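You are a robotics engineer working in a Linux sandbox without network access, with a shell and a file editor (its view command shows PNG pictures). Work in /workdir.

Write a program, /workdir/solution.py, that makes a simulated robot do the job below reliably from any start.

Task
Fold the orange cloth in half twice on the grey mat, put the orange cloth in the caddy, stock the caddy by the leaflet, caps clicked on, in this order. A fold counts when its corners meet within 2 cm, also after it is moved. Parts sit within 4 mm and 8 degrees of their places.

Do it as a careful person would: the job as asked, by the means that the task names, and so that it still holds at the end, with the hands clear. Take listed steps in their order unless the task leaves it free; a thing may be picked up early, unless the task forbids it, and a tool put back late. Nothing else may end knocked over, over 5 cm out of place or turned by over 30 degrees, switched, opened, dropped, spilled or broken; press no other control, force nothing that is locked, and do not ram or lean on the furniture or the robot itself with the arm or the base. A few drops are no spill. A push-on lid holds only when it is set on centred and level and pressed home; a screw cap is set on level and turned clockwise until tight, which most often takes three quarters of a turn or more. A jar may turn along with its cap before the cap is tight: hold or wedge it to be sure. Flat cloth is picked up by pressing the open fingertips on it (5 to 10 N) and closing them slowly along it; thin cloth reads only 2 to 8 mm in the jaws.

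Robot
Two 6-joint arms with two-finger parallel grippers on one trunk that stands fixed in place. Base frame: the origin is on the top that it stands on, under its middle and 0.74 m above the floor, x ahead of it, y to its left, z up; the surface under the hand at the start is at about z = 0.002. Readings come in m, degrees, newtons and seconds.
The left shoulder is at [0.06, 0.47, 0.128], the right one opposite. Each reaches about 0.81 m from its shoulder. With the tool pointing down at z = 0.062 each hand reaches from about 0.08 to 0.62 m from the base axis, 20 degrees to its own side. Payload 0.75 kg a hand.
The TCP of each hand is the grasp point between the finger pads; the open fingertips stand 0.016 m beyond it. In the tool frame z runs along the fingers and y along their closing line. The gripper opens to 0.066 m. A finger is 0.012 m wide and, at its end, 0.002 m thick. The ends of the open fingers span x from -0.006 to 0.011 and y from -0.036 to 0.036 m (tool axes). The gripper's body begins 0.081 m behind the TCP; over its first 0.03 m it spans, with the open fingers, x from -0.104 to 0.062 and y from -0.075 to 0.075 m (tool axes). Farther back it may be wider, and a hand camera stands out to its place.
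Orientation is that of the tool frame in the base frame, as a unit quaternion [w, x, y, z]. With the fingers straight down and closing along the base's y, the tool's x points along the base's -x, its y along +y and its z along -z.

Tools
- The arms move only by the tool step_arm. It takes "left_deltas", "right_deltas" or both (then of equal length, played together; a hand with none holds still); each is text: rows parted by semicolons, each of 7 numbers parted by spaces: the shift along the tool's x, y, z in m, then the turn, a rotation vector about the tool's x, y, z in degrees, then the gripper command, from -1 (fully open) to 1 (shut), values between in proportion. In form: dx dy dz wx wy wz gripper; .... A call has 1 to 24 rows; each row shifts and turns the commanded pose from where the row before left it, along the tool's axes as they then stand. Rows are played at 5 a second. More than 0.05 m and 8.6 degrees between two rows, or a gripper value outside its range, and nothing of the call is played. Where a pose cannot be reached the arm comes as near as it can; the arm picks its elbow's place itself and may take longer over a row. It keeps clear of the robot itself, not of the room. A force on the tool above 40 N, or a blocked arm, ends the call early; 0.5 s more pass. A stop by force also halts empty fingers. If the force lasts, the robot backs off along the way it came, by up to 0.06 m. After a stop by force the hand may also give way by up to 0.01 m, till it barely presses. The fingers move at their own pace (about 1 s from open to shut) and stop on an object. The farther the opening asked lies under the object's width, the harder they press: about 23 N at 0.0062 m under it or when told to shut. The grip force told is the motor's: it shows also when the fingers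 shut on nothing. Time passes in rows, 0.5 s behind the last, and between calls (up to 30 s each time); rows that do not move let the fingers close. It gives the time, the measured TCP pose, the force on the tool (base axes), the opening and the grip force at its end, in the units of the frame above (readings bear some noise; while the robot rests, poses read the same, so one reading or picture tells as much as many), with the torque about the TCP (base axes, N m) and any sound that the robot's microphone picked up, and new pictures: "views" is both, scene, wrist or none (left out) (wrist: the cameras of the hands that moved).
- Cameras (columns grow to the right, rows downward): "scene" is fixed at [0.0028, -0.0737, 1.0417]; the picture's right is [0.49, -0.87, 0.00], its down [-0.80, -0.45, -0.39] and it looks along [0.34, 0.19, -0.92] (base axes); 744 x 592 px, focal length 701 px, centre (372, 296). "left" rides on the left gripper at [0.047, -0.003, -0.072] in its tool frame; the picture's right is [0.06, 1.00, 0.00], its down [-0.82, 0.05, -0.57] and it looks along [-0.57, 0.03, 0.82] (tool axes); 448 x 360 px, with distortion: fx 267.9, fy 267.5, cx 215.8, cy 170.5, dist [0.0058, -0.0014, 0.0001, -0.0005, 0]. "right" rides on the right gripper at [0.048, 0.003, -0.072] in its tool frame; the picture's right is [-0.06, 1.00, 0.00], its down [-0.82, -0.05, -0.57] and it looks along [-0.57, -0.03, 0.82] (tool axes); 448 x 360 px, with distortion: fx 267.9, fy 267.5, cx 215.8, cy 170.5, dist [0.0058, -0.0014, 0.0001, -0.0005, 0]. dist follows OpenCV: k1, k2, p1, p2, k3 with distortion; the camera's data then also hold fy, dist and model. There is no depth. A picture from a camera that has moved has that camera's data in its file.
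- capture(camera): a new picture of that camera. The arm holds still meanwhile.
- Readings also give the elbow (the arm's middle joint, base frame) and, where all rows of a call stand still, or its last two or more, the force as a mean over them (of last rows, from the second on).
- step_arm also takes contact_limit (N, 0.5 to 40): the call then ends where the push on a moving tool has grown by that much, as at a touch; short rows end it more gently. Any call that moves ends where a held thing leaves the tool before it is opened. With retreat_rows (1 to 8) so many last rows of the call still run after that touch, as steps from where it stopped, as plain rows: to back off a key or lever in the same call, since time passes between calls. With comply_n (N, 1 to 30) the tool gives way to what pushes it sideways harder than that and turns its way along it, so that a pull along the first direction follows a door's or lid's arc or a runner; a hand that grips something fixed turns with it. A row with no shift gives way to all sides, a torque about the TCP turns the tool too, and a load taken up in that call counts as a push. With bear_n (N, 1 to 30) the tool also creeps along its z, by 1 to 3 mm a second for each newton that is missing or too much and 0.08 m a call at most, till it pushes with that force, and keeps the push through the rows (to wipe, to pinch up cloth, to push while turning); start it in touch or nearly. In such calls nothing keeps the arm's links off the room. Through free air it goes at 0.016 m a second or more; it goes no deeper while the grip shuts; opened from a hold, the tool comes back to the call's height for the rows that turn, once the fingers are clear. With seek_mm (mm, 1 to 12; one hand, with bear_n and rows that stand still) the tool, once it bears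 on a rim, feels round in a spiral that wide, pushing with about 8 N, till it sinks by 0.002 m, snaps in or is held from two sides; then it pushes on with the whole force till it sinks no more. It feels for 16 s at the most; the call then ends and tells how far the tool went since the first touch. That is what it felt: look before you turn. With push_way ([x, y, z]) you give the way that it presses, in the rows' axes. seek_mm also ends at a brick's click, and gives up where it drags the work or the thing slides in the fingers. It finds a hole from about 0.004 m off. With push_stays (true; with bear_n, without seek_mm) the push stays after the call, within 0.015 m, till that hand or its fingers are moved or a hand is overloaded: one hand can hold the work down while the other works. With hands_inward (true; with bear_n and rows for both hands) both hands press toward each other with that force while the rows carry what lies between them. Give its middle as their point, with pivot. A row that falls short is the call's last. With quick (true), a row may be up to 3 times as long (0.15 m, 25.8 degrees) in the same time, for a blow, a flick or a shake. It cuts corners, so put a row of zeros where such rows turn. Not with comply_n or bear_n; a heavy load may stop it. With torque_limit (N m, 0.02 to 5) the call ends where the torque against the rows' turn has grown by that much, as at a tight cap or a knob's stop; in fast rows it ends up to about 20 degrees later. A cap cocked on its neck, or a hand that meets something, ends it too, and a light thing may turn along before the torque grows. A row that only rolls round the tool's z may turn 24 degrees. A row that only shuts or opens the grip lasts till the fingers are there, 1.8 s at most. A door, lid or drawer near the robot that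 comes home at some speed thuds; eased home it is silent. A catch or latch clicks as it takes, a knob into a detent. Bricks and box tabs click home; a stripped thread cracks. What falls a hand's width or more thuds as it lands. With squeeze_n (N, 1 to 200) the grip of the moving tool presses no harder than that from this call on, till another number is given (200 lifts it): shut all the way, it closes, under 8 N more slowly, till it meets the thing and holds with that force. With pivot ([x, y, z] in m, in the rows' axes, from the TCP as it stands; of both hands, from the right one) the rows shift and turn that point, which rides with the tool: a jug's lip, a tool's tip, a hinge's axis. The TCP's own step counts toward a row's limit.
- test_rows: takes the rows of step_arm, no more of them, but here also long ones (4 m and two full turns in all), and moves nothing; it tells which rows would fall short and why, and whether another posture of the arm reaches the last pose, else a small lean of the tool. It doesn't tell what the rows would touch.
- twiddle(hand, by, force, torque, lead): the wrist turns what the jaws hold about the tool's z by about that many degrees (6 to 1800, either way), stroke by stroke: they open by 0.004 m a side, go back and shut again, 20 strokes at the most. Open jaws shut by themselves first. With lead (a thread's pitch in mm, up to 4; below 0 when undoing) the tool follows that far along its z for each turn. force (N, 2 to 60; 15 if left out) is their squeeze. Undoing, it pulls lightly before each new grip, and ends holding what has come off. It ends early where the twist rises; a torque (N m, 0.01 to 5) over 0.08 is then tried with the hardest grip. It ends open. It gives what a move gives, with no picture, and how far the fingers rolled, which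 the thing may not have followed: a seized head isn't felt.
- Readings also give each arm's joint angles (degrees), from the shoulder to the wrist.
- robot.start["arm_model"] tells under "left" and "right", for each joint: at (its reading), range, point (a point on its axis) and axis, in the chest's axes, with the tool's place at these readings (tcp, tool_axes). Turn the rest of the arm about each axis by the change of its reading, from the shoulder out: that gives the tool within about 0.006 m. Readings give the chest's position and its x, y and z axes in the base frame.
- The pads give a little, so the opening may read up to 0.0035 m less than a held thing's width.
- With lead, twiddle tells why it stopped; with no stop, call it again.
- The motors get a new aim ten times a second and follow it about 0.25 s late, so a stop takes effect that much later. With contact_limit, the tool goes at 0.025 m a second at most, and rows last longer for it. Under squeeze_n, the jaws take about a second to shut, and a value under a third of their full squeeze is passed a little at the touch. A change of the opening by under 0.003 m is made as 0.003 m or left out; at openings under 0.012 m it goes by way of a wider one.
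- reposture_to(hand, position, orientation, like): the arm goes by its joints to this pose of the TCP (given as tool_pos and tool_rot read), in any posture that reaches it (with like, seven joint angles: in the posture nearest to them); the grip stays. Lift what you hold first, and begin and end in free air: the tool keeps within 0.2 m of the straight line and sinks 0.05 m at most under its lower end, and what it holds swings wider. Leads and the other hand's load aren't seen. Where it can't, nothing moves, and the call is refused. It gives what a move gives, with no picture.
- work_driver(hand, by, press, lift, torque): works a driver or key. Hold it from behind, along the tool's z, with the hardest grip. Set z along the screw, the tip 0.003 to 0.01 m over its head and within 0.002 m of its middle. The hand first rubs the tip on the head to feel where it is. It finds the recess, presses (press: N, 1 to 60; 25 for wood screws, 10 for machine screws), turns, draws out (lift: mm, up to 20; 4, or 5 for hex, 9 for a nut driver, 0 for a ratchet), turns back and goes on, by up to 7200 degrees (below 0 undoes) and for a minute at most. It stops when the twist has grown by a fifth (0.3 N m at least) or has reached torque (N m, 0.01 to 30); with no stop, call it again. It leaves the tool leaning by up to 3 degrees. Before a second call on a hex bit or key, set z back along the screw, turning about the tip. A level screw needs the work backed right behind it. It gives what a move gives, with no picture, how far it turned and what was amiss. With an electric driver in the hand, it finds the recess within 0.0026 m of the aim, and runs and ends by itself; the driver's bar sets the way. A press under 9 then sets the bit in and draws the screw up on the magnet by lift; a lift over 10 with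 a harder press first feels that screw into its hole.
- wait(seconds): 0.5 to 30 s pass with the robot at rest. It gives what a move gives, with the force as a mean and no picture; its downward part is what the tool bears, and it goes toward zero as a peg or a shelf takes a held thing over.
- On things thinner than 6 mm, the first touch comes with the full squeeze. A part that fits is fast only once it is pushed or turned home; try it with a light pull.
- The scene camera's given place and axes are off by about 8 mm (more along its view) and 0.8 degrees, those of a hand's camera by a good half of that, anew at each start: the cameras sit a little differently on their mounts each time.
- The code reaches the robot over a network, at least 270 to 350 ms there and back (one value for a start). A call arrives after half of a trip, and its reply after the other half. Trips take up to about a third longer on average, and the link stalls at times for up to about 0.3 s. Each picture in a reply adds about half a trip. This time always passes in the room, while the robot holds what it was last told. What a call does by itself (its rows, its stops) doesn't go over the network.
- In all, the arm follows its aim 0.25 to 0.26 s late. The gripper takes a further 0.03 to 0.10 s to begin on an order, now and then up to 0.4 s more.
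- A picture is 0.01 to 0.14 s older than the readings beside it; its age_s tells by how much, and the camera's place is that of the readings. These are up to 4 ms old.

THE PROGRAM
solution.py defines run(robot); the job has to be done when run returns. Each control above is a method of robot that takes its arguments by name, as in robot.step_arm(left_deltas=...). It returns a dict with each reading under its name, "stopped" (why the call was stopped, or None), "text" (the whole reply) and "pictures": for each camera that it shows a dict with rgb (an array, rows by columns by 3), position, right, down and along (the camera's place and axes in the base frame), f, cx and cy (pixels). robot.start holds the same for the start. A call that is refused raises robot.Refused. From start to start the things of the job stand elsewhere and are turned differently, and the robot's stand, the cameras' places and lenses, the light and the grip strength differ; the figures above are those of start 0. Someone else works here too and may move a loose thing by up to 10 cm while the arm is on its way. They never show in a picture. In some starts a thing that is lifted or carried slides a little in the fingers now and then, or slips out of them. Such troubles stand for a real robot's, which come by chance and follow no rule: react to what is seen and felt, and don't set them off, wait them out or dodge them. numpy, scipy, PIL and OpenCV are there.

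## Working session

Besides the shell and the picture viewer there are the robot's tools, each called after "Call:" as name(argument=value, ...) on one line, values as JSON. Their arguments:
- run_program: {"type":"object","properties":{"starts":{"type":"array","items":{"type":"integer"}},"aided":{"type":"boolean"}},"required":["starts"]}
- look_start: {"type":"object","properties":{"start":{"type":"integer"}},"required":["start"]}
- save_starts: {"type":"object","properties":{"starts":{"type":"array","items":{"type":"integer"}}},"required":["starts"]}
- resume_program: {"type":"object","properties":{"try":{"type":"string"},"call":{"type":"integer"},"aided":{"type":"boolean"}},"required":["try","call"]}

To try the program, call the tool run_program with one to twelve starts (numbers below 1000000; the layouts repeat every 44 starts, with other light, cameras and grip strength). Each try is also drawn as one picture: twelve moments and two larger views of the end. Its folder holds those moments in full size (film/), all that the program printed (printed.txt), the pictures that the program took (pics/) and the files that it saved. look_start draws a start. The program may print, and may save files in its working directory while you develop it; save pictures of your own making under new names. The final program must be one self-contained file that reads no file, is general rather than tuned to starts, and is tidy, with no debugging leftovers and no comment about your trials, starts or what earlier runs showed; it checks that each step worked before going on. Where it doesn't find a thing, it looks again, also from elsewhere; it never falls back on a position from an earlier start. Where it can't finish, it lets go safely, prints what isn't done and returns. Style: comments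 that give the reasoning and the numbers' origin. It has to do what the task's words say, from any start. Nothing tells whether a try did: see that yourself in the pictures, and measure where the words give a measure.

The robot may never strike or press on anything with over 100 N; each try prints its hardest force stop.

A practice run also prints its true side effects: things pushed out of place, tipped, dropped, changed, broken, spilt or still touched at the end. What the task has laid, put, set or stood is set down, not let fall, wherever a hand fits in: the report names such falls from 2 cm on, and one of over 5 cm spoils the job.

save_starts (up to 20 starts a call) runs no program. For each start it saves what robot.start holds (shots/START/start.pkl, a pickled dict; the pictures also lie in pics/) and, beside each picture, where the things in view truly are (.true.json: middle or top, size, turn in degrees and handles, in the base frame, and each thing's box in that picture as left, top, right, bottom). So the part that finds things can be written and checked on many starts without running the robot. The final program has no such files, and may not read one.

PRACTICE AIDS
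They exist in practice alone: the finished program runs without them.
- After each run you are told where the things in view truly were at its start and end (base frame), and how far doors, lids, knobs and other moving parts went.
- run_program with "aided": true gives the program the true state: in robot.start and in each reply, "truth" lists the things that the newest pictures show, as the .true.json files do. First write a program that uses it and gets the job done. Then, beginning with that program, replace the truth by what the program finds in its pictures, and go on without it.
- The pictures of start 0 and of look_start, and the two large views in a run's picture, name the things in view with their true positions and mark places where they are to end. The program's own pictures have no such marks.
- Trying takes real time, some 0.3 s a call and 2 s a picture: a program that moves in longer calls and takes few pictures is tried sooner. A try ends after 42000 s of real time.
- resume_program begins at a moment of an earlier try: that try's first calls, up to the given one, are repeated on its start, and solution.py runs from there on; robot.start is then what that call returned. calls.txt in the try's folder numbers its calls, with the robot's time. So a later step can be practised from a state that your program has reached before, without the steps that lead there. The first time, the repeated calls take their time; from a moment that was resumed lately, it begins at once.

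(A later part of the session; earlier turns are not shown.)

View /workdir/dev/v/b.png

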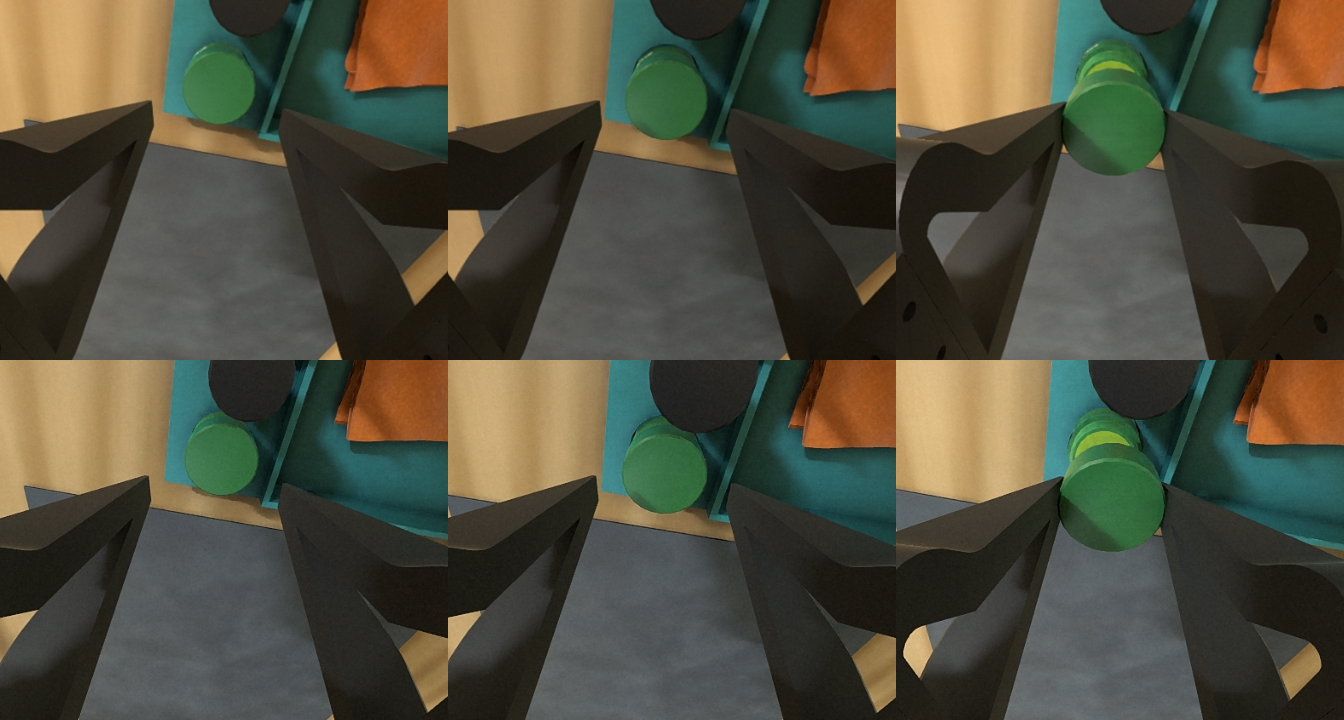

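View /workdir/dev/v/a.png

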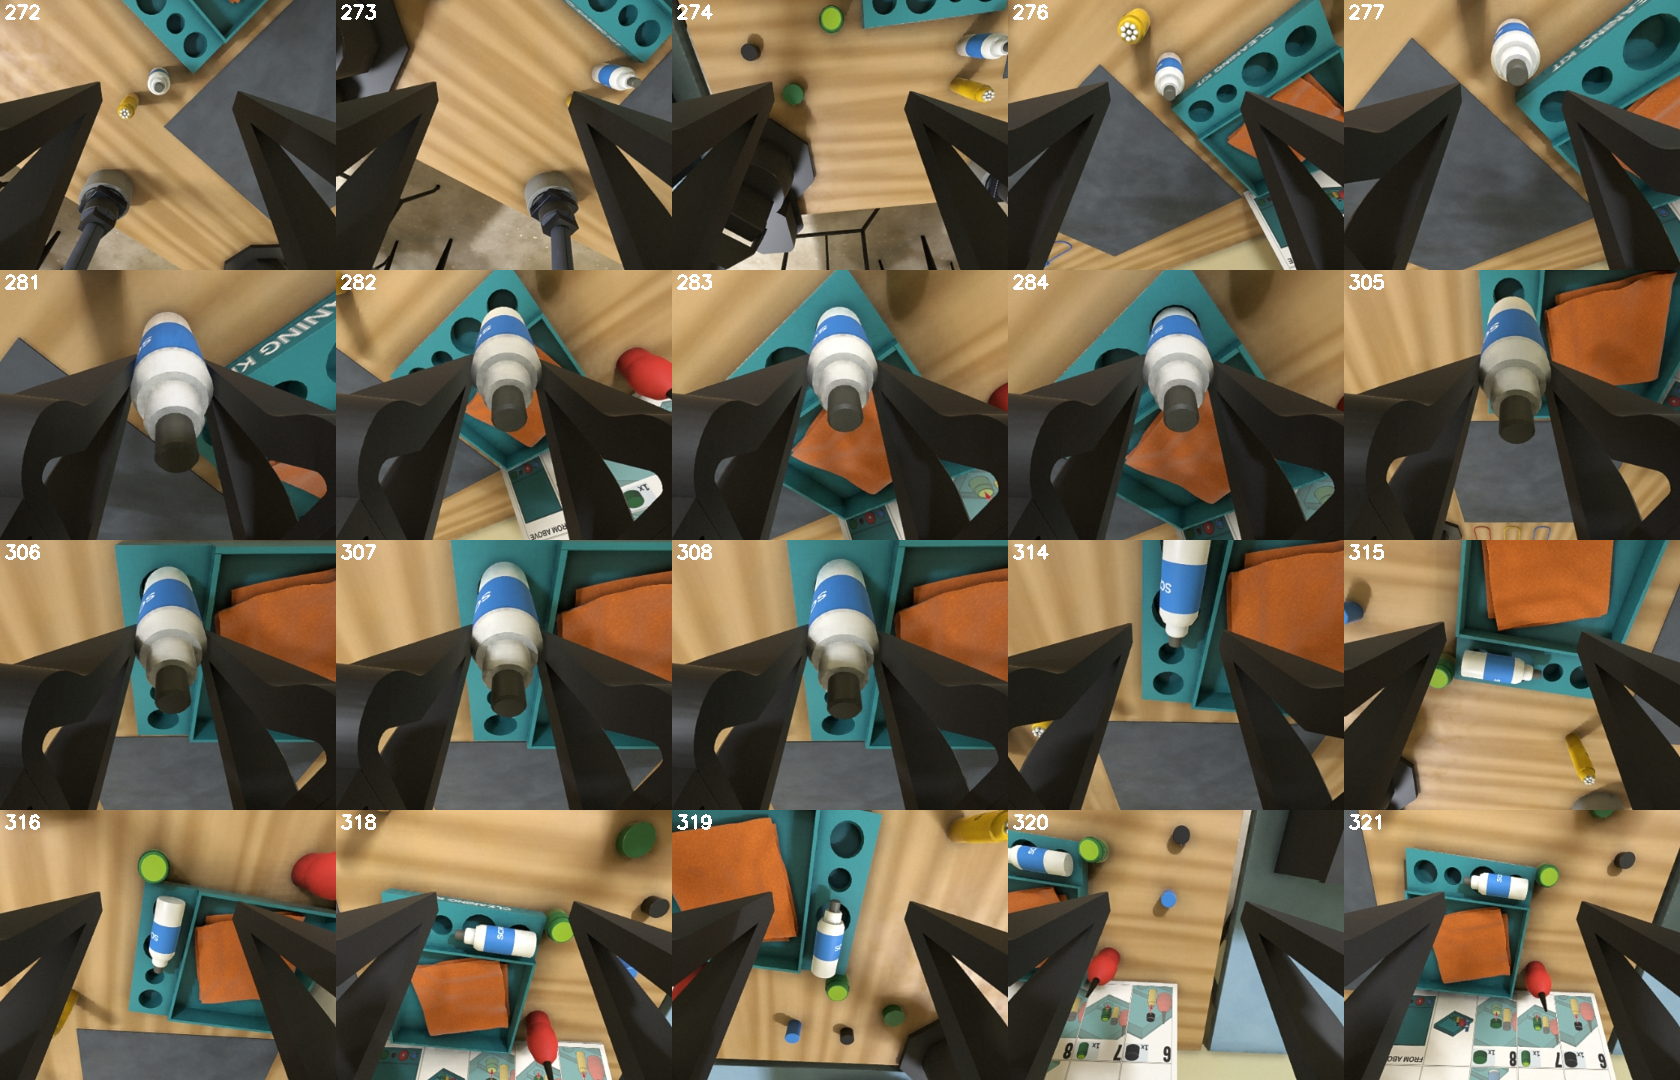

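```bash
cd /workdir && cat src/h_stock.py | grep -v "#DBG$"
```

```text
# ---------------------------------------------------------------------------------------------
# Stocking the caddy
# ---------------------------------------------------------------------------------------------

HAND = "left"       # the parts and the caddy stand on its side
# The leaflet's steps after the cloth: (part, socket, what it goes on, its foot's height on that).
LEAFLET = (("bottle", 0, None, 0), ("blue cap", 0, "bottle", 0.072), ("blower", 1, None, 0),
           ("tube", 2, None, 0), ("black cap", 2, "tube", 0.068),
           ("pot", 3, None, 0), ("lid", 3, "pot", 0.036))
PADS = np.array([0.0, 0.0, 0.009])    # where the pads meet a part, in the tool frame


class Mishap(Exception):
    """The hand has lost its part or has met something."""


def left_view(arms, room, load=None):
    """The hand's picture, with a note of where parts cover it."""
    view = arms.view(HAND)
    view.covered = covers(view, room, room.feet)
    if load:
        view.covered |= load.part.cover(view, load.pose(view.tool))
    view.covered = grow(view.covered, 3)
    return view


def left_views(arms, room, poses, load=None):
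    views = []
    for pose in poses:
        travel(arms, {HAND: drawn_in(HAND, pose)}, look=True)
        views.append(left_view(arms, room, load))
    return views


def note_parts(room, views, names):
    """Find these parts anew, the striking ones first."""
    for name in names:
        room.feet.pop(name, None)
    for name in (name for name in PARTS if name in names):
        foot = find_part(room, name, views)
        if foot is not None:
            room.feet[name] = foot


def find_loose(arms, room, views):
    """Find all loose parts in these views; for what stays missing, look from other sides."""
    loose = [name for name in PARTS if name not in room.stocked]
    note_parts(room, views, loose)
    missing = [name for name in loose if name not in room.feet]
    if missing:
        views = views + left_views(arms, room, ELSEWHERE)
        note_parts(room, views, missing)
    return views


def look_round(arms, room):
    arms.jaws[HAND] = FULL_OPENING
    return find_loose(arms, room, seek_caddy(arms, room))


def seek_caddy(arms, room, load=None):
    views = []
    for poses in ([pair[HAND] for pair in SURVEY], ELSEWHERE):
        views += left_views(arms, room, poses, load)
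        if caddy_in_place(room.world, views) or find_caddy(room.world, views):
            return views
    raise Trouble("the caddy was not found")


def best_yaw(room, tip, opening, skip, wanted=0):
    """The turn of the upright hand that leaves it most room, as far as that matters."""
    outward = heading(tip - SHOULDER[HAND])

    def cost(turn):
        poses = [tip_pose(at_height(tip, z), (outward + turn, 0, 0)) for z in (tip[2], SAFE_Z)]
        return (abs(turn - wanted) / 20 + 3000 * max(0, 0.02 - room.clearance(poses[0], opening, skip))
                + max(strain(HAND, pose) for pose in poses))
    return outward + min(range(-150, 151, 10), key=cost)


def holds(arms, part):
    # The pads give by up to 0.0035 and the rubber bulb by some more.
    return arms.opening(HAND) > 2 * part.radius - 0.009


class Load:
    """A part in the fingers. own is its pose in the tool frame, with x toward the camera."""

    def __init__(self, arms, name, foot):
        self.arms, self.name, self.part, self.origin = arms, name, PARTS[name], foot
        p, R = arms.pose(HAND)
        self.own = R.T @ (foot - p) * [1, 0, 1], np.diag([1.0, -1.0, -1.0])
        self.grasped = self.own[0][0]

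    def check(self):
        if not holds(self.arms, self.part):
            raise Mishap

    def pose(self, tool):
        return tool[0] + tool[1] @ self.own[0], tool[1] @ self.own[1]

    def height_over(self, place):
        return self.pose(self.arms.pose(HAND))[0][2] - place[2]

    def mend(self, tool, foot):
        """Take up where the foot was seen. The grasp explains 2 mm; for more it has swung on the pads."""
        own = (foot - tool[0]) @ tool[1]
        swing = own[0] - np.clip(own[0], self.grasped - 0.002, self.grasped + 0.002)
        self.own = own, rot_y(np.degrees(swing / (own - PADS)[2])) @ np.diag([1.0, -1.0, -1.0])

    def tool_for(self, foot, yaw):
        """The tool pose that has the part upright with its foot here."""
        R = tool_rot(yaw)
        R = rot(np.degrees(np.cross(R @ self.own[1][:, 2], UP))) @ R
        return foot - R @ self.own[0], R


def descend(arms, pose, heights):
    """Down to the pose by stages. Each mends the last one's miss without turning a joint back."""
    return all(arms.move(HAND, (pose[0] + UP * h, pose[1]), step=0.012, rest=1) for h in heights)


def confirm(room, name, view):
    """The foot of a part as this view has it, if it stands about where it is expected, or None."""
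    part, free, expected = PARTS[name], [unhidden(view, room, name)], room.parts()[name]
    pose = part.fit([view], upright(expected), STANDING, free)
    if part.likeness([view], pose, free)[0] > 0.4:
        return at_height(pose[0], expected[2])
    room.misses.append((name, expected))
    return None


def pick_up(arms, room, name, wary):
    """Take hold of a standing part from above. Gives its Load, or None if it has to be sought."""
    part = PARTS[name]
    opening = min(2 * part.radius + 0.018, FULL_OPENING)

    def over(height, back=0.0):
        return tip_pose(room.feet[name] - toward(yaw) * back + UP * height, (yaw, 0, 0))

    # Things get moved, so it and the tall parts round it are looked at before the hand goes down.
    yaw = best_yaw(room, room.feet[name] + UP * part.grip, opening, (name,))
    arms.jaws[HAND] = FULL_OPENING
    view, = left_views(arms, room, [over(0.18, 0.04)])
    for other in ("blower", "tube", "pot", "bottle"):
        found = find_part(room, other, [view]) if wary and other in room.feet else None
        if found is not None and norm(found - room.feet[other]) > 0.015 and norm(found - room.feet[name]) < 0.16:
            return None
    found = confirm(room, name, view)
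    if found is None:
        return None
    room.feet[name], arms.jaws[HAND] = found, opening
    if not arms.move(HAND, drawn_in(HAND, over(0.15)), over(part.height + 0.012), look=True):
        return None
    found = confirm(room, name, arms.view(HAND))
    if found is None:
        return None
    room.feet[name] = found
    if not descend(arms, over(part.grip), (0.008, 0)):
        if "robot's body" in arms.reply["text"]:    # only a leaning hand fits in there
            arms.move(HAND, over(part.height + 0.012))
            stand_up(arms, room, name, upright(room.feet.pop(name)))
        return None
    arms.set_jaws({HAND: 0}, look=True, squeeze_n=part.squeeze)
    load = Load(arms, name, found)
    if not holds(arms, part):
        arms.set_jaws({HAND: opening})
        room.misses.append((name, found))
        return None
    del room.feet[name]
    return load


def arc_middle(view, centre, radius, image):
    """The middle of a level circle, from the falling edge along its side toward the camera, or None."""
    outward = np.array([toward(heading(view.at - centre) + a) for a in range(-64, 65, 8)])
    for span in (7, 4, 3):
        points = centre + radius * outward
        i, found, _ = view.find_edges(points, np.cross(UP, outward), outward, image, span, 0.25)
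        if len(i) < 11:
            return None
        beyond = norm(view.on_plane(found, centre[2]) - centre) - radius
        fit = least_squares(lambda shift: outward[i, :2] @ shift - beyond, [0, 0], loss="cauchy", f_scale=3e-4)
        centre = centre + [*fit.x, 0]
    return centre


def take_aim(arms, room, load, own, rim, skip, turn):
    """Bring a part over its place. Gives that place as the arm has to aim at it and the hand's yaw."""
    world, part = room.world, load.part
    for _ in range(3):
        yaw = best_yaw(room, world.point("caddy", own) + UP * (part.grip + 0.008), 2 * part.radius + 0.01, skip, turn)
        p, R = load.tool_for(world.point("caddy", own), yaw)
        view, = left_views(arms, room, [(at_height(p, SAFE_Z), R)], load)
        load.check()
        if caddy_in_place(world, [view]):
            break
        seek_caddy(arms, room, load)
    else:
        raise Trouble("the caddy does not stay in its place")
    p, R = load.tool_for(world.point("caddy", own), yaw)
    arms.move(HAND, drawn_in(HAND, (at_height(p, SAFE_Z), R)), (p + UP * (rim + 0.018), R), look=True)
    load.check()
    view = left_view(arms, room, load)
    caddy_in_place(world, [view], CLOSE)
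    return view.for_arm(world.point("caddy", own)), yaw


def feel_about(arms, load, aim, yaw, count, pitch):
    """Tool poses for so many tries round the aim, each with the part lifted clear over it first.

    The play of a fit is finer than the arm's aim. The tries follow a sunflower's spiral.
    """
    for k in range(count):
        p, R = load.tool_for(aim + pitch * np.sqrt(k) * toward(137.5 * k), yaw)
        height = load.height_over(aim)
        if k:
            arms.push(HAND, shifted(arms, HAND, UP * 0.005), rows=2)
        arms.move(HAND, (p + UP * (height + (0.003 if k else -0.002)), R), rest=1)
        load.check()
        yield p, R


def sink(arms, load, aim, pose, heights):
    """Lower a part by stages for as long as it follows, so that it meets a rim with a few N only."""
    for height in heights:
        way = load.height_over(aim) - height
        if way > 0.002:
            arms.push(HAND, (pose[0] + UP * height, pose[1]), rows=2 + int(way / 0.006))
        if load.height_over(aim) > height + 0.0025:
            return False
    return True


def set_in(arms, room, load, socket, aim, yaw, pitch):
    """One try at lowering a part into its socket, which leaves it half a mm of play all round."""
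    # Held a little away from the camera, the foot leaves a dark gap to the socket's rim that shows where both are.
    for back in (0.002, 0.005):
        p, R = load.tool_for(aim + toward(yaw) * back, yaw)
        arms.move(HAND, (p + UP * (SOCKET_DEPTH + 0.012), R), (p + UP * (SOCKET_DEPTH + 0.006), R), step=0.006, look=True)
        load.check()
        view = arms.view(HAND)
        mouth, foot = room.world.point("caddy", SOCKETS[socket]), load.pose(view.tool)[0]
        level = np.exp(view.light)
        level /= np.median(level[view.teal()])
        seen = arc_middle(view, mouth, SOCKET_RADII[socket], -level), arc_middle(view, foot, load.part.profile[0, 1], level)
        if all(middle is not None for middle in seen):
            aim = view.for_arm(seen[0] - UP * SOCKET_DEPTH)
            load.mend(view.tool, seen[1])
            break
    for p, R in feel_about(arms, load, aim, yaw, 5, pitch):
        if sink(arms, load, aim, (p, R), SOCKET_DEPTH - np.array([0.003, 0.007])):
            arms.push(HAND, (p, R), 3)
            # A part that has slid down between the fingers meets the floor that much sooner.
            if load.height_over(aim) < 0.008:
                return True
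    return False


def release(arms, part):
    """Open the jaws round a part that sits in the caddy, and rise clear of it."""
    arms.push(HAND, arms.pose(HAND), rows=2)
    clear = shifted(arms, HAND, UP * (part.height - part.grip + 0.02))
    if part.is_cap and holds(arms, part):
        # A cap's top edge can cling to a pad and be lifted with it. Sliding down strips it off.
        arms.set_jaws({HAND: 2 * part.radius + 0.004}, rows=2)
        arms.move(HAND, shifted(arms, HAND, -UP * 0.007), step=0.004)
    arms.set_jaws({HAND: 2 * part.radius + 0.012}, rows=2)
    arms.move(HAND, clear, step=0.01, look=True)


def press_top(arms, load, aim, yaw):
    """Let go of a cap that sits on its neck and press on its top. If it doesn't snap, take hold of it again."""
    def over(height):
        return tip_pose(aim + UP * height, (yaw, 0, 0))

    part, snaps, loose = load.part, arms.snaps, 2 * load.part.radius + 0.012
    release(arms, part)
    arms.move(HAND, over(part.height + 0.012), step=0.008, rest=1)
    arms.set_jaws({HAND: part.radius}, rows=3)
    arms.push(HAND, over(part.height), 4)
    height = arms.tip(HAND)[2] - aim[2]
    for force in (12, 19, 25, 30, 34):
        if arms.snaps == snaps:
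            arms.push(HAND, over(height), force, 2)
    arms.push(HAND, over(height + 0.006), rows=3)
    if arms.snaps == snaps:
        arms.set_jaws({HAND: loose}, rows=2)
        descend(arms, over(height - part.height + part.grip), (0.008, 0))
        arms.set_jaws({HAND: 0})
        load.own = Load(arms, load.name, aim + UP * (height - part.height)).own


def press_on(arms, load, aim, yaw, rim, pitch):
    """One try at pressing a cap home, which is heard as a snap."""
    descend(arms, load.tool_for(aim, yaw), (rim + 0.009, rim + 0.003))
    snaps = arms.snaps
    for k, (p, R) in enumerate(feel_about(arms, load, aim, yaw, 10, pitch)):
        # Half a mm off, a cap stops on the neck's bead, 4 to 9 mm high; much force there would twist it.
        # One that has slid in the fingers only seems to stop there, so a fair push is tried now and then.
        if sink(arms, load, aim, (p, R), (max(rim - 0.005, 0.004), 0.004, 0)) or k % 3 == 2:
            for force in (8, 13, 18):
                short = load.height_over(aim)
                if arms.snaps == snaps and short > -0.002:
                    arms.push(HAND, (p + UP * short, R), force, 2)
            # The fingers slide down a cap at about 17 N, and a stiff one takes 25.
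            if arms.snaps == snaps and (load.height_over(aim) < 0.003 or k == 8):
                press_top(arms, load, aim, yaw)
        if arms.snaps > snaps:
            return True
    return False


def is_seated(room, name, views):
    """Whether a stocked part shows in its place: by its marks or, as shine can pale those, by its outline."""
    part, free = PARTS[name], [view.free for view in views]
    pose = part.fit(views, upright(room.parts()[name]), STANDING, free, spans=(8, 5, 3, 3))
    return part.likeness(views, pose, free, 1)[1] > 0.4 or part.sharpness(views, pose, free) > 0.18


def put_in(arms, room, load, socket, under, seat):
    """Set a part in its socket or press a cap on. Says whether it got home."""
    part = load.part
    own = SOCKETS[socket] + UP * (seat - SOCKET_DEPTH)
    rim = PARTS[under].height - seat if under else SOCKET_DEPTH
    for pitch, turn in ((0.0007, 0), (0.001, -50)):     # another posture has other errors
        aim, yaw = take_aim(arms, room, load, own, rim, (under,), turn)
        if under:
            home = press_on(arms, load, aim, yaw, rim, pitch)
        else:
            home = set_in(arms, room, load, socket, aim, yaw, pitch)
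        if home:
            break
        arms.push(HAND, arms.pose(HAND), rows=2)
        arms.move(HAND, shifted(arms, HAND, UP * (part.height - part.grip + 0.02)), step=0.012)
    else:
        return False
    release(arms, part)
    room.stocked[load.name] = own
    if not (is_seated(room, load.name, [arms.view(HAND)])
            or is_seated(room, load.name, look_closely(arms, room, at_height(aim, 0.02), 0))):
        del room.stocked[load.name]
        raise Mishap
    return True


def put_back(arms, room, load):
    """Stand a part where it came from. A new grasp mends whatever it did in the fingers."""
    part = load.part
    opening = min(2 * part.radius + 0.018, FULL_OPENING)
    p, R = load.tool_for(load.origin, best_yaw(room, load.origin + UP * part.grip, opening, ()))
    travel(arms, {HAND: (p + UP * 0.015, R)})
    sink(arms, load, load.origin, (p, R), (0.008, 0.003, -0.002))
    arms.set_jaws({HAND: opening}, rows=4)
    room.feet[load.name] = load.origin
    arms.move(HAND, shifted(arms, HAND, UP * (part.height - part.grip + 0.02)), step=0.012)


# The hand can't lie flat on the table, so it turns a part by leaning from one side to the other. At these
# leans its camera and its housing stay 0.01 over the top; by the last 4 degrees a part rights itself.
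TURN_LEANS = (48, -38)
HINGE = np.array([0.002, 0.0, 0.009])     # the point between the pads that it leans about


def hinged(point, yaw, lean):
    R = tool_rot(yaw, lean)
    return point - R @ HINGE, R


def turning_place(room, near):
    """A spot and a yaw where there is room to lean both ways with a part. It shows best on the wood."""
    hand = np.vstack([BODY_POINTS[::3], finger_points(FULL_OPENING)[::9]])

    def off_mat(spot):
        return (np.abs(room.world.own("mat", spot)[:2]) - MAT_HALF).max()

    def cost(choice):
        spot, yaw = choice
        poses = [hinged(spot + UP * 0.01, yaw, lean) for lean in np.linspace(*TURN_LEANS, 5)]
        leaps = np.abs(np.diff([inverse(HAND, *pose) for pose in poses], axis=0))
        if leaps.max() > 45 or not all(reachable(HAND, *pose, margin=12) for pose in poses):
            return np.inf
        clear = min(room.distance(p + hand @ R.T).min() for p, R in poses)
        roomy = min(clear, 0.04) + min(room.distance(spot[None])[0], 0.09)
        return 0.1 * norm(spot - near) + 0.2 * (off_mat(spot) < 0) - roomy if clear > 0.008 else np.inf

    spots = [np.array([x, y, 0]) for x in np.arange(0.02, 0.5, 0.04) for y in np.arange(-0.08, 0.6, 0.04)]
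    spots = [spot for spot in spots if room.on_table(spot) and room.on_table(spot + [0, 0.07, 0])
             and min(room.distance(spot[None])[0], abs(off_mat(spot))) > 0.035]
    choice = min(itertools.product(spots, range(0, 360, 30)), key=cost, default=None)
    if choice is None or cost(choice) == np.inf:
        raise Trouble("there is no room to stand a fallen part up")
    return choice


def stand_up(arms, room, name, pose):
    """Take a part to a roomy spot, and stand it up if it lies on its side or stands on its head. Gives that spot."""
    part, axis = PARTS[name], pose[1][:, 2]
    loose = min(2 * part.radius + 0.014, FULL_OPENING)
    on_end, on_side = max(part.middle, 0.009), part.radius      # heights of the grip
    if abs(axis[2]) < 0.7:
        heights, yaws = (on_side, on_end), (heading(-axis), heading(axis))
    else:
        heights, yaws = (on_end,) if axis[2] > 0 else (on_end, on_side, on_end), range(0, 360, 15)
    middle = at_height(pose[0] + axis * on_end, heights[0])

    def cost(angles):
        return (abs(angles[1]) / 2 + max(strain(HAND, hinged(middle + UP * h, *angles)) for h in (0, 0.05))
                + 3000 * max(0, 0.01 - room.clearance(hinged(middle, *angles), loose)))

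    yaw, lean = min(itertools.product(yaws, range(-30, 31, 10)), key=cost)
    if cost((yaw, lean)) > 150:
        raise Trouble(f"the {name} is where the hand can't take it")
    # Swinging the tips forward raises the end that points ahead.
    first, last = TURN_LEANS[::-1] if toward(yaw) @ axis > 0.5 else TURN_LEANS
    spot, spot_yaw = turning_place(room, at_height(middle, 0))

    def at(height, lean):
        return hinged(spot + UP * height, spot_yaw, lean)

    def expect(done):
        if not done:
            arms.set_jaws({HAND: loose}, rows=2)
            raise Mishap

    def grip():
        expect(arms.set_jaws({HAND: 0}, squeeze_n=part.squeeze) and holds(arms, part))

    def set_down(height, lean):
        expect(descend(arms, at(height + 0.002, lean), (0.008, 0)) and holds(arms, part))
        arms.set_jaws({HAND: loose}, rows=4)

    arms.jaws[HAND] = loose
    expect(travel(arms, {HAND: hinged(middle + UP * 0.045, yaw, lean)}))
    expect(arms.move(HAND, hinged(middle, yaw, lean), step=0.005, rest=1, contact_limit=20))
    grip()
    expect(travel(arms, {HAND: at(heights[0] + 0.03, lean)}))
    set_down(heights[0], lean)
    for before, after in itertools.pairwise(heights):
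        # The loosened fingers keep it from rolling away while they go round it.
        expect(arms.move(HAND, *(at(before + 0.001, angle) for angle in np.linspace(lean, first, 9)[1:]), rest=1))
        grip()
        clear = np.hypot(on_end, on_side) + 0.012
        expect(arms.move(HAND, *(at(clear, angle) for angle in np.linspace(first, last, 9)), step=0.012))
        set_down(after, last)
        lean = last
    arms.move(HAND, shifted(arms, HAND, UP * (part.height - on_end + 0.03)), step=0.012)
    return spot


def look_closely(arms, room, place, turn):
    """Views from up to four sides, with the fingertips over all that is tall."""
    arms.jaws[HAND] = FULL_OPENING
    poses = check_poses(HAND, place + UP * 0.015, turn + np.array([-135, -45, 45, 135]), (-10,) * 4, 0.18)
    return left_views(arms, room, poses or check_poses(HAND, place, (-20, 20), (15, 15), 0.18))


def recover(arms, room, name, views, near, turn):
    """Find a part that may have fallen near this place, and leave it standing on its foot."""
    part = PARTS[name]
    room.feet.pop(name, None)
    pose = find_fallen(room, name, views, near)[1]
    place = pose and at_height(pose[0] + pose[1][:, 2] * part.middle, 0)
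    for _ in range(3 if pose else 0):      # which end of a lying cap is open shows only once it stands
        score, pose = find_fallen(room, name, look_closely(arms, room, place, turn), place, [place])
        if score < 0.15 * room.trust(name, place):
            break
        if pose[1][2, 2] > 0.7:
            room.feet[name] = at_height(pose[0], 0)
            return
        place, views = stand_up(arms, room, name, pose), []
    note_parts(room, views, [name])


def stock(arms, room, name, place):
    near, may_have_fallen = room.world.point("caddy", SOCKETS[0]), False
    for attempt in range(6):
        load = None
        try:
            if attempt or name not in room.feet:
                views = look_round(arms, room)
            if may_have_fallen or attempt > 1:
                recover(arms, room, name, views, at_height(near, 0), 30 * (attempt % 3 - 1))
            if name not in room.feet:
                continue
            load = pick_up(arms, room, name, wary=attempt < 3)
            if load and put_in(arms, room, load, *place):
                return
            if load:
                put_back(arms, room, load)
        except Mishap:
            pass
        except Exception:
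            if load:
                put_back(arms, room, load)
            raise
        near, may_have_fallen = arms.tip(HAND), bool(load)
    raise Trouble(f"the {name} is not in its place")
```

```bash
cd /workdir && grep -v "#DBG$" src/e_find.py | sed -n 1,270p | cut -c1-190; cat dev/u.py | head -50
```

```text
# ---------------------------------------------------------------------------------------------
# Finding the parts
# ---------------------------------------------------------------------------------------------


class Part:
    """A turned part. Its frame has the origin in the middle of its foot and z along its axis.

    profile: (height, radius) in mm, measured in side views, as far up as it has its own colour.
    grip: the height of the fingertips (mm) that hold it, and the squeeze (N).
    posts: (radius, height) in mm of the cylinders that enclose it.
    colour: the mask of its pixels in a view. contrast: an image that falls at its outline.
    marks: rings of a telling colour as (height, radius, degrees that they face up, colour).
    tuft: the colour of what sticks out of its top and frays the outline there, if anything does.
    """

    def __init__(self, profile, posts, grip, colour, contrast, marks, tuft=None):
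        self.profile, self.posts = np.array(profile) * 1e-3, np.array(posts) * 1e-3
        self.colour, self.contrast, self.marks, self.tuft = colour, contrast, marks, tuft
        self.radius, self.height = self.posts.max(0)
        self.grip, self.squeeze = grip[0] * 1e-3, grip[1]
        self.middle, self.is_cap = self.profile[:, 0].max() / 2, len(profile) == 2
        self.points = np.array([toward(a) * r + UP * z for z, r in self.profile for a in range(0, 360, 12)])
        self.ring = np.arange(len(self.points)) // 30
        self.rings = len(profile) - bool(tuft)

    def outline(self, view, pose):
        """Points along the outline as the view has it, with their tangents and outward ways."""
        points = pose[0] + self.points @ pose[1].T
        pixels = view.pixels(points)
        hull = cv2.convexHull(pixels.astype(np.float32), returnPoints=False).ravel()
        at, along = [np.zeros((0, 3))], [np.zeros((0, 3))]
        for a, b in zip(hull, np.roll(hull, -1)):
            lower, upper = sorted(self.ring[[a, b]])
            if upper - lower <= 1 and upper < self.rings:    # other sides of the hull bridge a hollow
                count = int(min(norm(pixels[b] - pixels[a]) / 4, 40)) + 1
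                at.append(points[a] + np.outer((np.arange(count) + 0.5) / count, points[b] - points[a]))
                along.append(np.tile(unit(points[b] - points[a]), (count, 1)))
        at, along = np.vstack(at), np.vstack(along)
        return at, along, at - points.mean(0)

    def cover(self, view, pose):
        """The pixels that the part may take up."""
        mask = np.zeros(view.shape, np.uint8)
        for radius, height in self.posts:
            rims = np.array([toward(a) * radius + UP * z for z in (0, height) for a in range(0, 360, 30)])
            rims = pose[0] + rims @ pose[1].T
            if view.depth(rims).min() > 0.02:
                cv2.fillConvexPoly(mask, cv2.convexHull(np.round(view.pixels(rims)).astype(np.int32)), 1)
        return mask > 0

    def fit(self, views, pose, spread, free, contrast=None, spans=(16, 12, 8, 5, 3, 3)):
        """Fit the pose to the outline. spread: how far it may be off along and about its own axes."""
        start, images = pose, [(contrast or self.contrast)(view) for view in views]
        axes = np.kron(np.eye(2), pose[1])
        for span in spans:
            H = axes / np.square(spread) @ axes.T
            g = H @ difference(pose, start)
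            for view, image, unhidden in zip(views, images, free):
                at, along, outward = self.outline(view, pose)
                i, found, normal = view.find_edges(at, along, outward, image, span, 0.15, unhidden)
                slopes = view.slopes(at[i], normal)
                J = np.hstack([slopes * 1e-3, np.radians(np.cross(at[i] - pose[0], slopes))])
                miss = ((view.pixels(at[i]) - found) * normal).sum(1)
                weights = 1 / (max(1.0, span / 3) ** 2 + miss ** 2)
                H += J.T @ (J * weights[:, None])
                g += J.T @ (weights * miss)
            pose = moved(pose, -np.linalg.solve(H, g))
        return pose

    def likeness(self, views, pose, free, benefit=0.0):
        """Two shares: how well the part's colour fills its outline and ends there, and its marks show.

        benefit is the share given to a mark that no view shows.
        """
        hits, seen = np.zeros((2, 1 + len(self.marks)))
        round_it = np.array([toward(a) for a in range(0, 360, 20)]) @ pose[1].T
        for view, unhidden in zip(views, free):
            at, _, outward = self.outline(view, pose)
            inside, edge, mask = view.pixels(at - outward * 0.3), view.pixels(at), self.colour(view)
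            outside = edge + unit(edge - inside) * np.maximum(4, norm(edge - inside) * 0.8)[:, None]
            shown = sample(unhidden, inside, 0, False) & sample(unhidden, outside, 0, False)
            hits[0] += np.sum(shown * (1.0 * sample(mask, inside, 0) - sample(mask, outside, 0))) / max(len(at), 1)
            seen[0] += shown.sum() / max(len(at), 1)
            for k, (z, radius, rise, colour) in enumerate(self.marks, 1):
                points = pose[0] + (pose[1][:, 2] * z + round_it * radius) * 1e-3
                facing = unit(round_it + pose[1][:, 2] * np.tan(np.radians(rise)))
                # What is seen at a grazing angle blurs with its neighbours, and counts for less.
                shown = np.clip(3 * (unit(view.at - points) * facing).sum(1) - 0.6, 0, 1)
                shown *= sample(unhidden, view.pixels(points), 0, False)
                hits[k] += np.mean(shown * sample(colour(view), view.pixels(points), 0))
                seen[k] += shown.mean()
        return max(hits[0] / (seen[0] + 0.05), 0), ((hits + 0.05 * benefit) / (seen + 0.05))[1:].min()

    def sharpness(self, views, pose, free):
        """The share of the outline that lies on an edge, to about a pixel."""
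        met, shown = 0, 5
        for view, unhidden in zip(views, free):
            at, along, outward = self.outline(view, pose)
            i, found, normal = view.find_edges(at, along, outward, self.contrast(view), 3, 0.1, unhidden)
            met += np.exp(-((view.pixels(at[i]) - found) * normal).sum(1) ** 2 / 1.5).sum()
            shown += sample(unhidden, view.pixels(at), 0, False).sum()
        return met / shown

    def tufted(self, views, pose):
        """The share of the views that show the tuft at the top."""
        top = (pose[0] + pose[1][:, 2] * self.height)[None]
        return np.mean([sample(grow(self.tuft(view), 2), view.pixels(top), 0) for view in views])

    def on_head(self, views, foot):
        """Whether it stands upside down. A cap's hollow is then darker than its rim by 0.35 or more
        in the logarithm, where a closed top or a side is even to 0.25."""
        def ring(view, radius):
            points = [foot + UP * self.height + toward(a) * radius for a in range(0, 360, 15)]
            return sample(view.light, view.pixels(np.array(points)))

        return self.is_cap and np.median([np.maximum(ring(view, self.radius - 0.001), ring(view, self.radius - 0.0017))
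                                          - ring(view, 0.55 * self.radius) for view in views]) > 0.3


def is_red(view):
    return (view.red > 0.8) & (view.red > -1.5 * view.blue)


def is_yellow(view):
    return (view.blue < -0.85) & (view.red > 0.05) & (view.red < 0.15 - 0.28 * view.blue)


def is_green(view):
    return (view.red < -0.05) & (view.blue < -0.2 + 0.15 * view.red) & ~view.teal()


def is_lime(view):
    return (view.red < 0.02) & (view.blue < -0.7) & (view.blue < 2 * view.red)


def is_blue(view):
    return (view.blue > 0.05) & (view.red < -0.2)


def is_bluish(view):
    return (view.blue - view.red > 0.1) & (view.blue > -0.15)


def is_white(view):
    return (view.blue - view.red > -0.56) & (np.abs(view.red) < 0.2) & (view.light > view.table_light - 0.7)


def is_dark(view):
    return (view.light < view.table_light - 0.7) & (np.abs(view.red - 0.2) < 0.4) & (view.blue > -0.5)


def is_black(view):
    return (view.light < view.table_light - 0.6) & (view.blue > -0.36) & (np.abs(view.red - 0.1) < 0.3)


# In the order of the search: the plainer parts are looked for where the striking ones are not.
PARTS = {
    "blower": Part([(0, 20.5), (26, 21), (40, 23.2), (50, 23.3), (60, 20.8), (70, 16.5), (81, 6)],
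                   [(23.5, 74), (10, 118)], (31, 10), is_red, lambda v: -v.tealness, [(55, 22, 15, is_red)]),
    "tube": Part([(0, 12.5), (67, 12.5), (77, 9.5)], [(12.5, 79)], (39, 200),
                 is_yellow, lambda v: v.tealness + v.warmth, [(55, 11, 30, is_yellow)], tuft=is_white),
    "pot": Part([(0, 17), (36, 17), (44, 14.5)], [(17, 44)], (24, 200),
                is_green, lambda v: v.tealness, [(44, 7, 89, is_lime)]),
    "blue cap": Part([(0, 12), (29, 11.7)], [(12, 29)], (7, 200), is_blue, lambda v: -v.warmth, [(29, 6, 89, is_blue)]),
    "bottle": Part([(0, 15.8), (66, 15.8), (74, 11.5), (85, 9)], [(16, 74), (10, 96)], (40, 200),
                   lambda v: is_white(v) | is_bluish(v), lambda v: -v.warmth,
                   [(51, 15.8, 0, is_blue), (72, 12.5, 30, is_white)]),
    "lid": Part([(0, 18), (15, 17.7)], [(18, 15)], (3.5, 200), is_green, lambda v: v.tealness, [(15, 11, 89, is_green)]),
    "black cap": Part([(0, 13), (17, 12.7)], [(13, 17)], (4, 200), is_dark, lambda v: -v.light, [(17, 7, 89, is_black)])}
STANDING = np.r_[15, 15, 0.3, 0.01, 0.01, 0.01]
LYING = np.r_[2, 15, 15, 15, 2, 0.01]
LIKE_ENOUGH = 0.25


def upright(foot):
    return np.asarray(foot, float), np.eye(3)


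def lying(part, middle, way):
    """The pose of a part on its side, with its top toward this heading and its x axis down."""
    R = rot_z(way) @ rot_y(90)
    return at_height(middle, part.radius) - R[:, 2] * part.middle, R


def covers(view, room, but=()):
    masks = [PARTS[name].cover(view, upright(foot)) for name, foot in room.parts().items() if name not in but]
    return np.any([np.zeros(view.shape, bool), *masks], 0)


def unhidden(view, room, name):
    """The pixels where no finger and no other known part can hide this one or pass for it."""
    return view.free & ~covers(view, room, (name,))


def patches(room, part, views, free, colour, height, behind=0.0):
    """The places on the table under patches of a colour at this height that are of the part's size."""
    places = []
    for view, shown in zip(views, free):
        for blob in blobs(grow(grow(colour(view) & shown, 2), -3), 15)[:10]:
            middle = view.on_plane(np.argwhere(blob).mean(0)[::-1], height)
            area = blob.sum() * (view.depth(middle) / view.focal[0]) ** 2
            if 0.2 * part.radius ** 2 < area < 3 * part.radius * (part.height + 2 * part.radius):
                places.append(at_height(middle, 0) + unit(at_height(middle - view.at, 0)) * behind)
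    return [place for place in places if room.on_table(place)]


def thinned(places, apart):
    kept = []
    for place in places:
        if all(norm(place - earlier) > apart for earlier in kept):
            kept.append(place)
    return kept


def showing(views, free, point):
    """The views that show this point, and their free pixels."""
    near = [k for k, view in enumerate(views) if view.sees(point[None])[0]]
    return [views[k] for k in near], [free[k] for k in near]


def find_part(room, name, views):
    """The foot of a part that stands on the table, or None."""
    part = PARTS[name]
    free = [unhidden(view, room, name) for view in views]
    height, radius, rise, telling = part.marks[0]
    behind = 0.7e-3 * radius * (rise == 0)      # of an upright wall only the half toward the camera shows
    best = 0, None
    for foot in thinned(patches(room, part, views, free, telling, height * 1e-3, behind), 0.006):
        near, shown = showing(views, free, foot + UP * part.middle)
        pose = part.fit(near, upright(foot), STANDING, shown)
        likeness = np.prod(part.likeness(near, pose, shown))
        if likeness > LIKE_ENOUGH and likeness * room.trust(name, pose[0]) > best[0]:
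            best = likeness * room.trust(name, pose[0]), at_height(pose[0], 0)
    return best[1]


def find_fallen(room, name, views, near, places=None):
    """(score, pose) of a part that may stand, lie or stand on its head, at the likeliest of these places.

    The right pose scores 0.2 to 0.8. A dropped part stays within about 0.2 m of where it fell.
    """
    part = PARTS[name]
    free = [unhidden(view, room, name) for view in views]
    if places is None:
        places = thinned([place for colour in (part.marks[0][3], part.colour)
                          for place in patches(room, part, views, free, colour, part.radius)], 0.012)
    rated = [(0, None)]
    for place in places:
        own, shown = showing(views, free, at_height(place, part.radius))
        if not own:
            continue
        prior = room.trust(name, place) * np.exp(-(norm(place - near) / 0.35) ** 2)

        def score(pose):
            fill, marks = part.likeness(own, pose, shown, 0.6)
            # A cap is all of one colour, so its mark tells nothing about the way it lies.
            marks = 1 if part.is_cap else marks * min(0.6 + part.tufted(own, pose), 1) if part.tuft else marks
            return fill * marks * part.sharpness(own, pose, shown) * prior

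        foot, axes = pose = part.fit(own, upright(at_height(place, 0)), STANDING, shown)
        if part.on_head(own, foot):     # the hollow's edges draw the fit off the outline
            rated.append((1.8 * score(pose), (foot + UP * part.height, axes @ rot_y(180))))
            continue
        rated.append((1.2 * score(pose), pose))     # a squat part's outline is much the same either way
        poses = [part.fit(own, lying(part, place, way), LYING, shown) for way in range(0, 360, 30)]
        rated += [(score(pose), pose) for pose in poses]
    return max(rated, key=lambda choice: choice[0])
"""u.py run [upto] : the sheets of an unaided final run, from its pictures"""
import sys,glob,json,pickle;sys.path.insert(0,'/workdir/dev')
from lib import *
import lib
lib.dbg=lambda *a:None
S0=pickle.load(open('/workdir/runs/184_start190/log.pkl','rb'))[0][1] if not glob.glob('/workdir/dev/mount.pkl') else None
if S0:
    M={}
    for s in SHOULDER:
        p,R=read_pose(S0,s);P=S0['pictures'][s];M[s]=(R.T@(P['position']-p),R.T@np.array([P['right'],P['down'],P['along']]).T)
    pickle.dump(M,open('/workdir/dev/mount.pkl','wb'))
M=pickle.load(open('/workdir/dev/mount.pkl','rb'))
def view(f,side,world):
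    j=json.load(open(f));A=np.array([j['right'],j['down'],j['along']]).T;R=Rotation.from_matrix(A@M[side][1].T);p=j['position']-R.as_matrix()@M[side][0]
    return View({'pictures':{side:{**j,'rgb':cv2.imread(f[:-5]+'.png')[...,::-1]}},side+'_opening':.066,side+'_tool_pos':p,side+'_tool_rot':np.roll(R.as_quat(),1)},side,world)
def setup(run):
    P=sorted((int(f.split('/')[-1].split('_')[0]),f.split('_')[-1][:-5],f) for f in glob.glob('/workdir/runs/%s/pics/*.json'%run));P=[x for x in P if x[0] and x[1]!='scene']
    world=World();views=[view(f,s,world) for n,s,f in P[:12]]
    for s in SHOULDER:world.learn_cast([v for v in views if v.side==s])
    world.adjust(views,('fingers',),WIDE);find_mat(world,views);find_caddy(world,[v for v in views if v.side=='left']);world.adjust(views,('mat','caddy'),WIDE,keep=False)
    views+=[view(f,s,world) for n,s,f in P[12:] if n<=35];world.adjust(views,('mat','caddy'),WIDE)
    room=Room(world);note_parts(room,[v for v in views if v.side=='left'][:6],list(PARTS))
    return P,world,room
def sheets(P,world,upto):
    G=[]
    for n,s,f in P:
        j=json.load(open(f))
        if 35<n<=upto and s=='right' and j['position'][2]>.27:
            if G and n-G[-1][-1][0]<=2:G[-1].append((n,f))
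            else:G.append([(n,f)])
    for g in G:
        vs=[view(f,'right',world) for n,f in g];world.adjust(vs,('mat','caddy'),CLOSE);sh=Sheet.seen_in(vs,work_place(world))
        if sh:yield g[0][0],sh
if __name__=='__main__':
    P,world,room=setup(sys.argv[1])
    for n,sh in sheets(P,world,int(sys.argv[2])):
        s,g=sh.shape(0 if sh.area>.7 else FOLD_WAY);t=sh.taut().shape(0)
        print(n,'%.3f'%sh.area,(s*1e3).round().astype(int).tolist(),(g*1e3).round().astype(int).tolist(),'fur',sh.furrows(),(np.r_[t[0]-.283,t[1]]*1e3).round().astype(int).tolist() if sh.area>.9 else '',is_flat(sh,0),is_strip(sh),is_packet(sh),(sh.middle[:2]*1e3).round())
```

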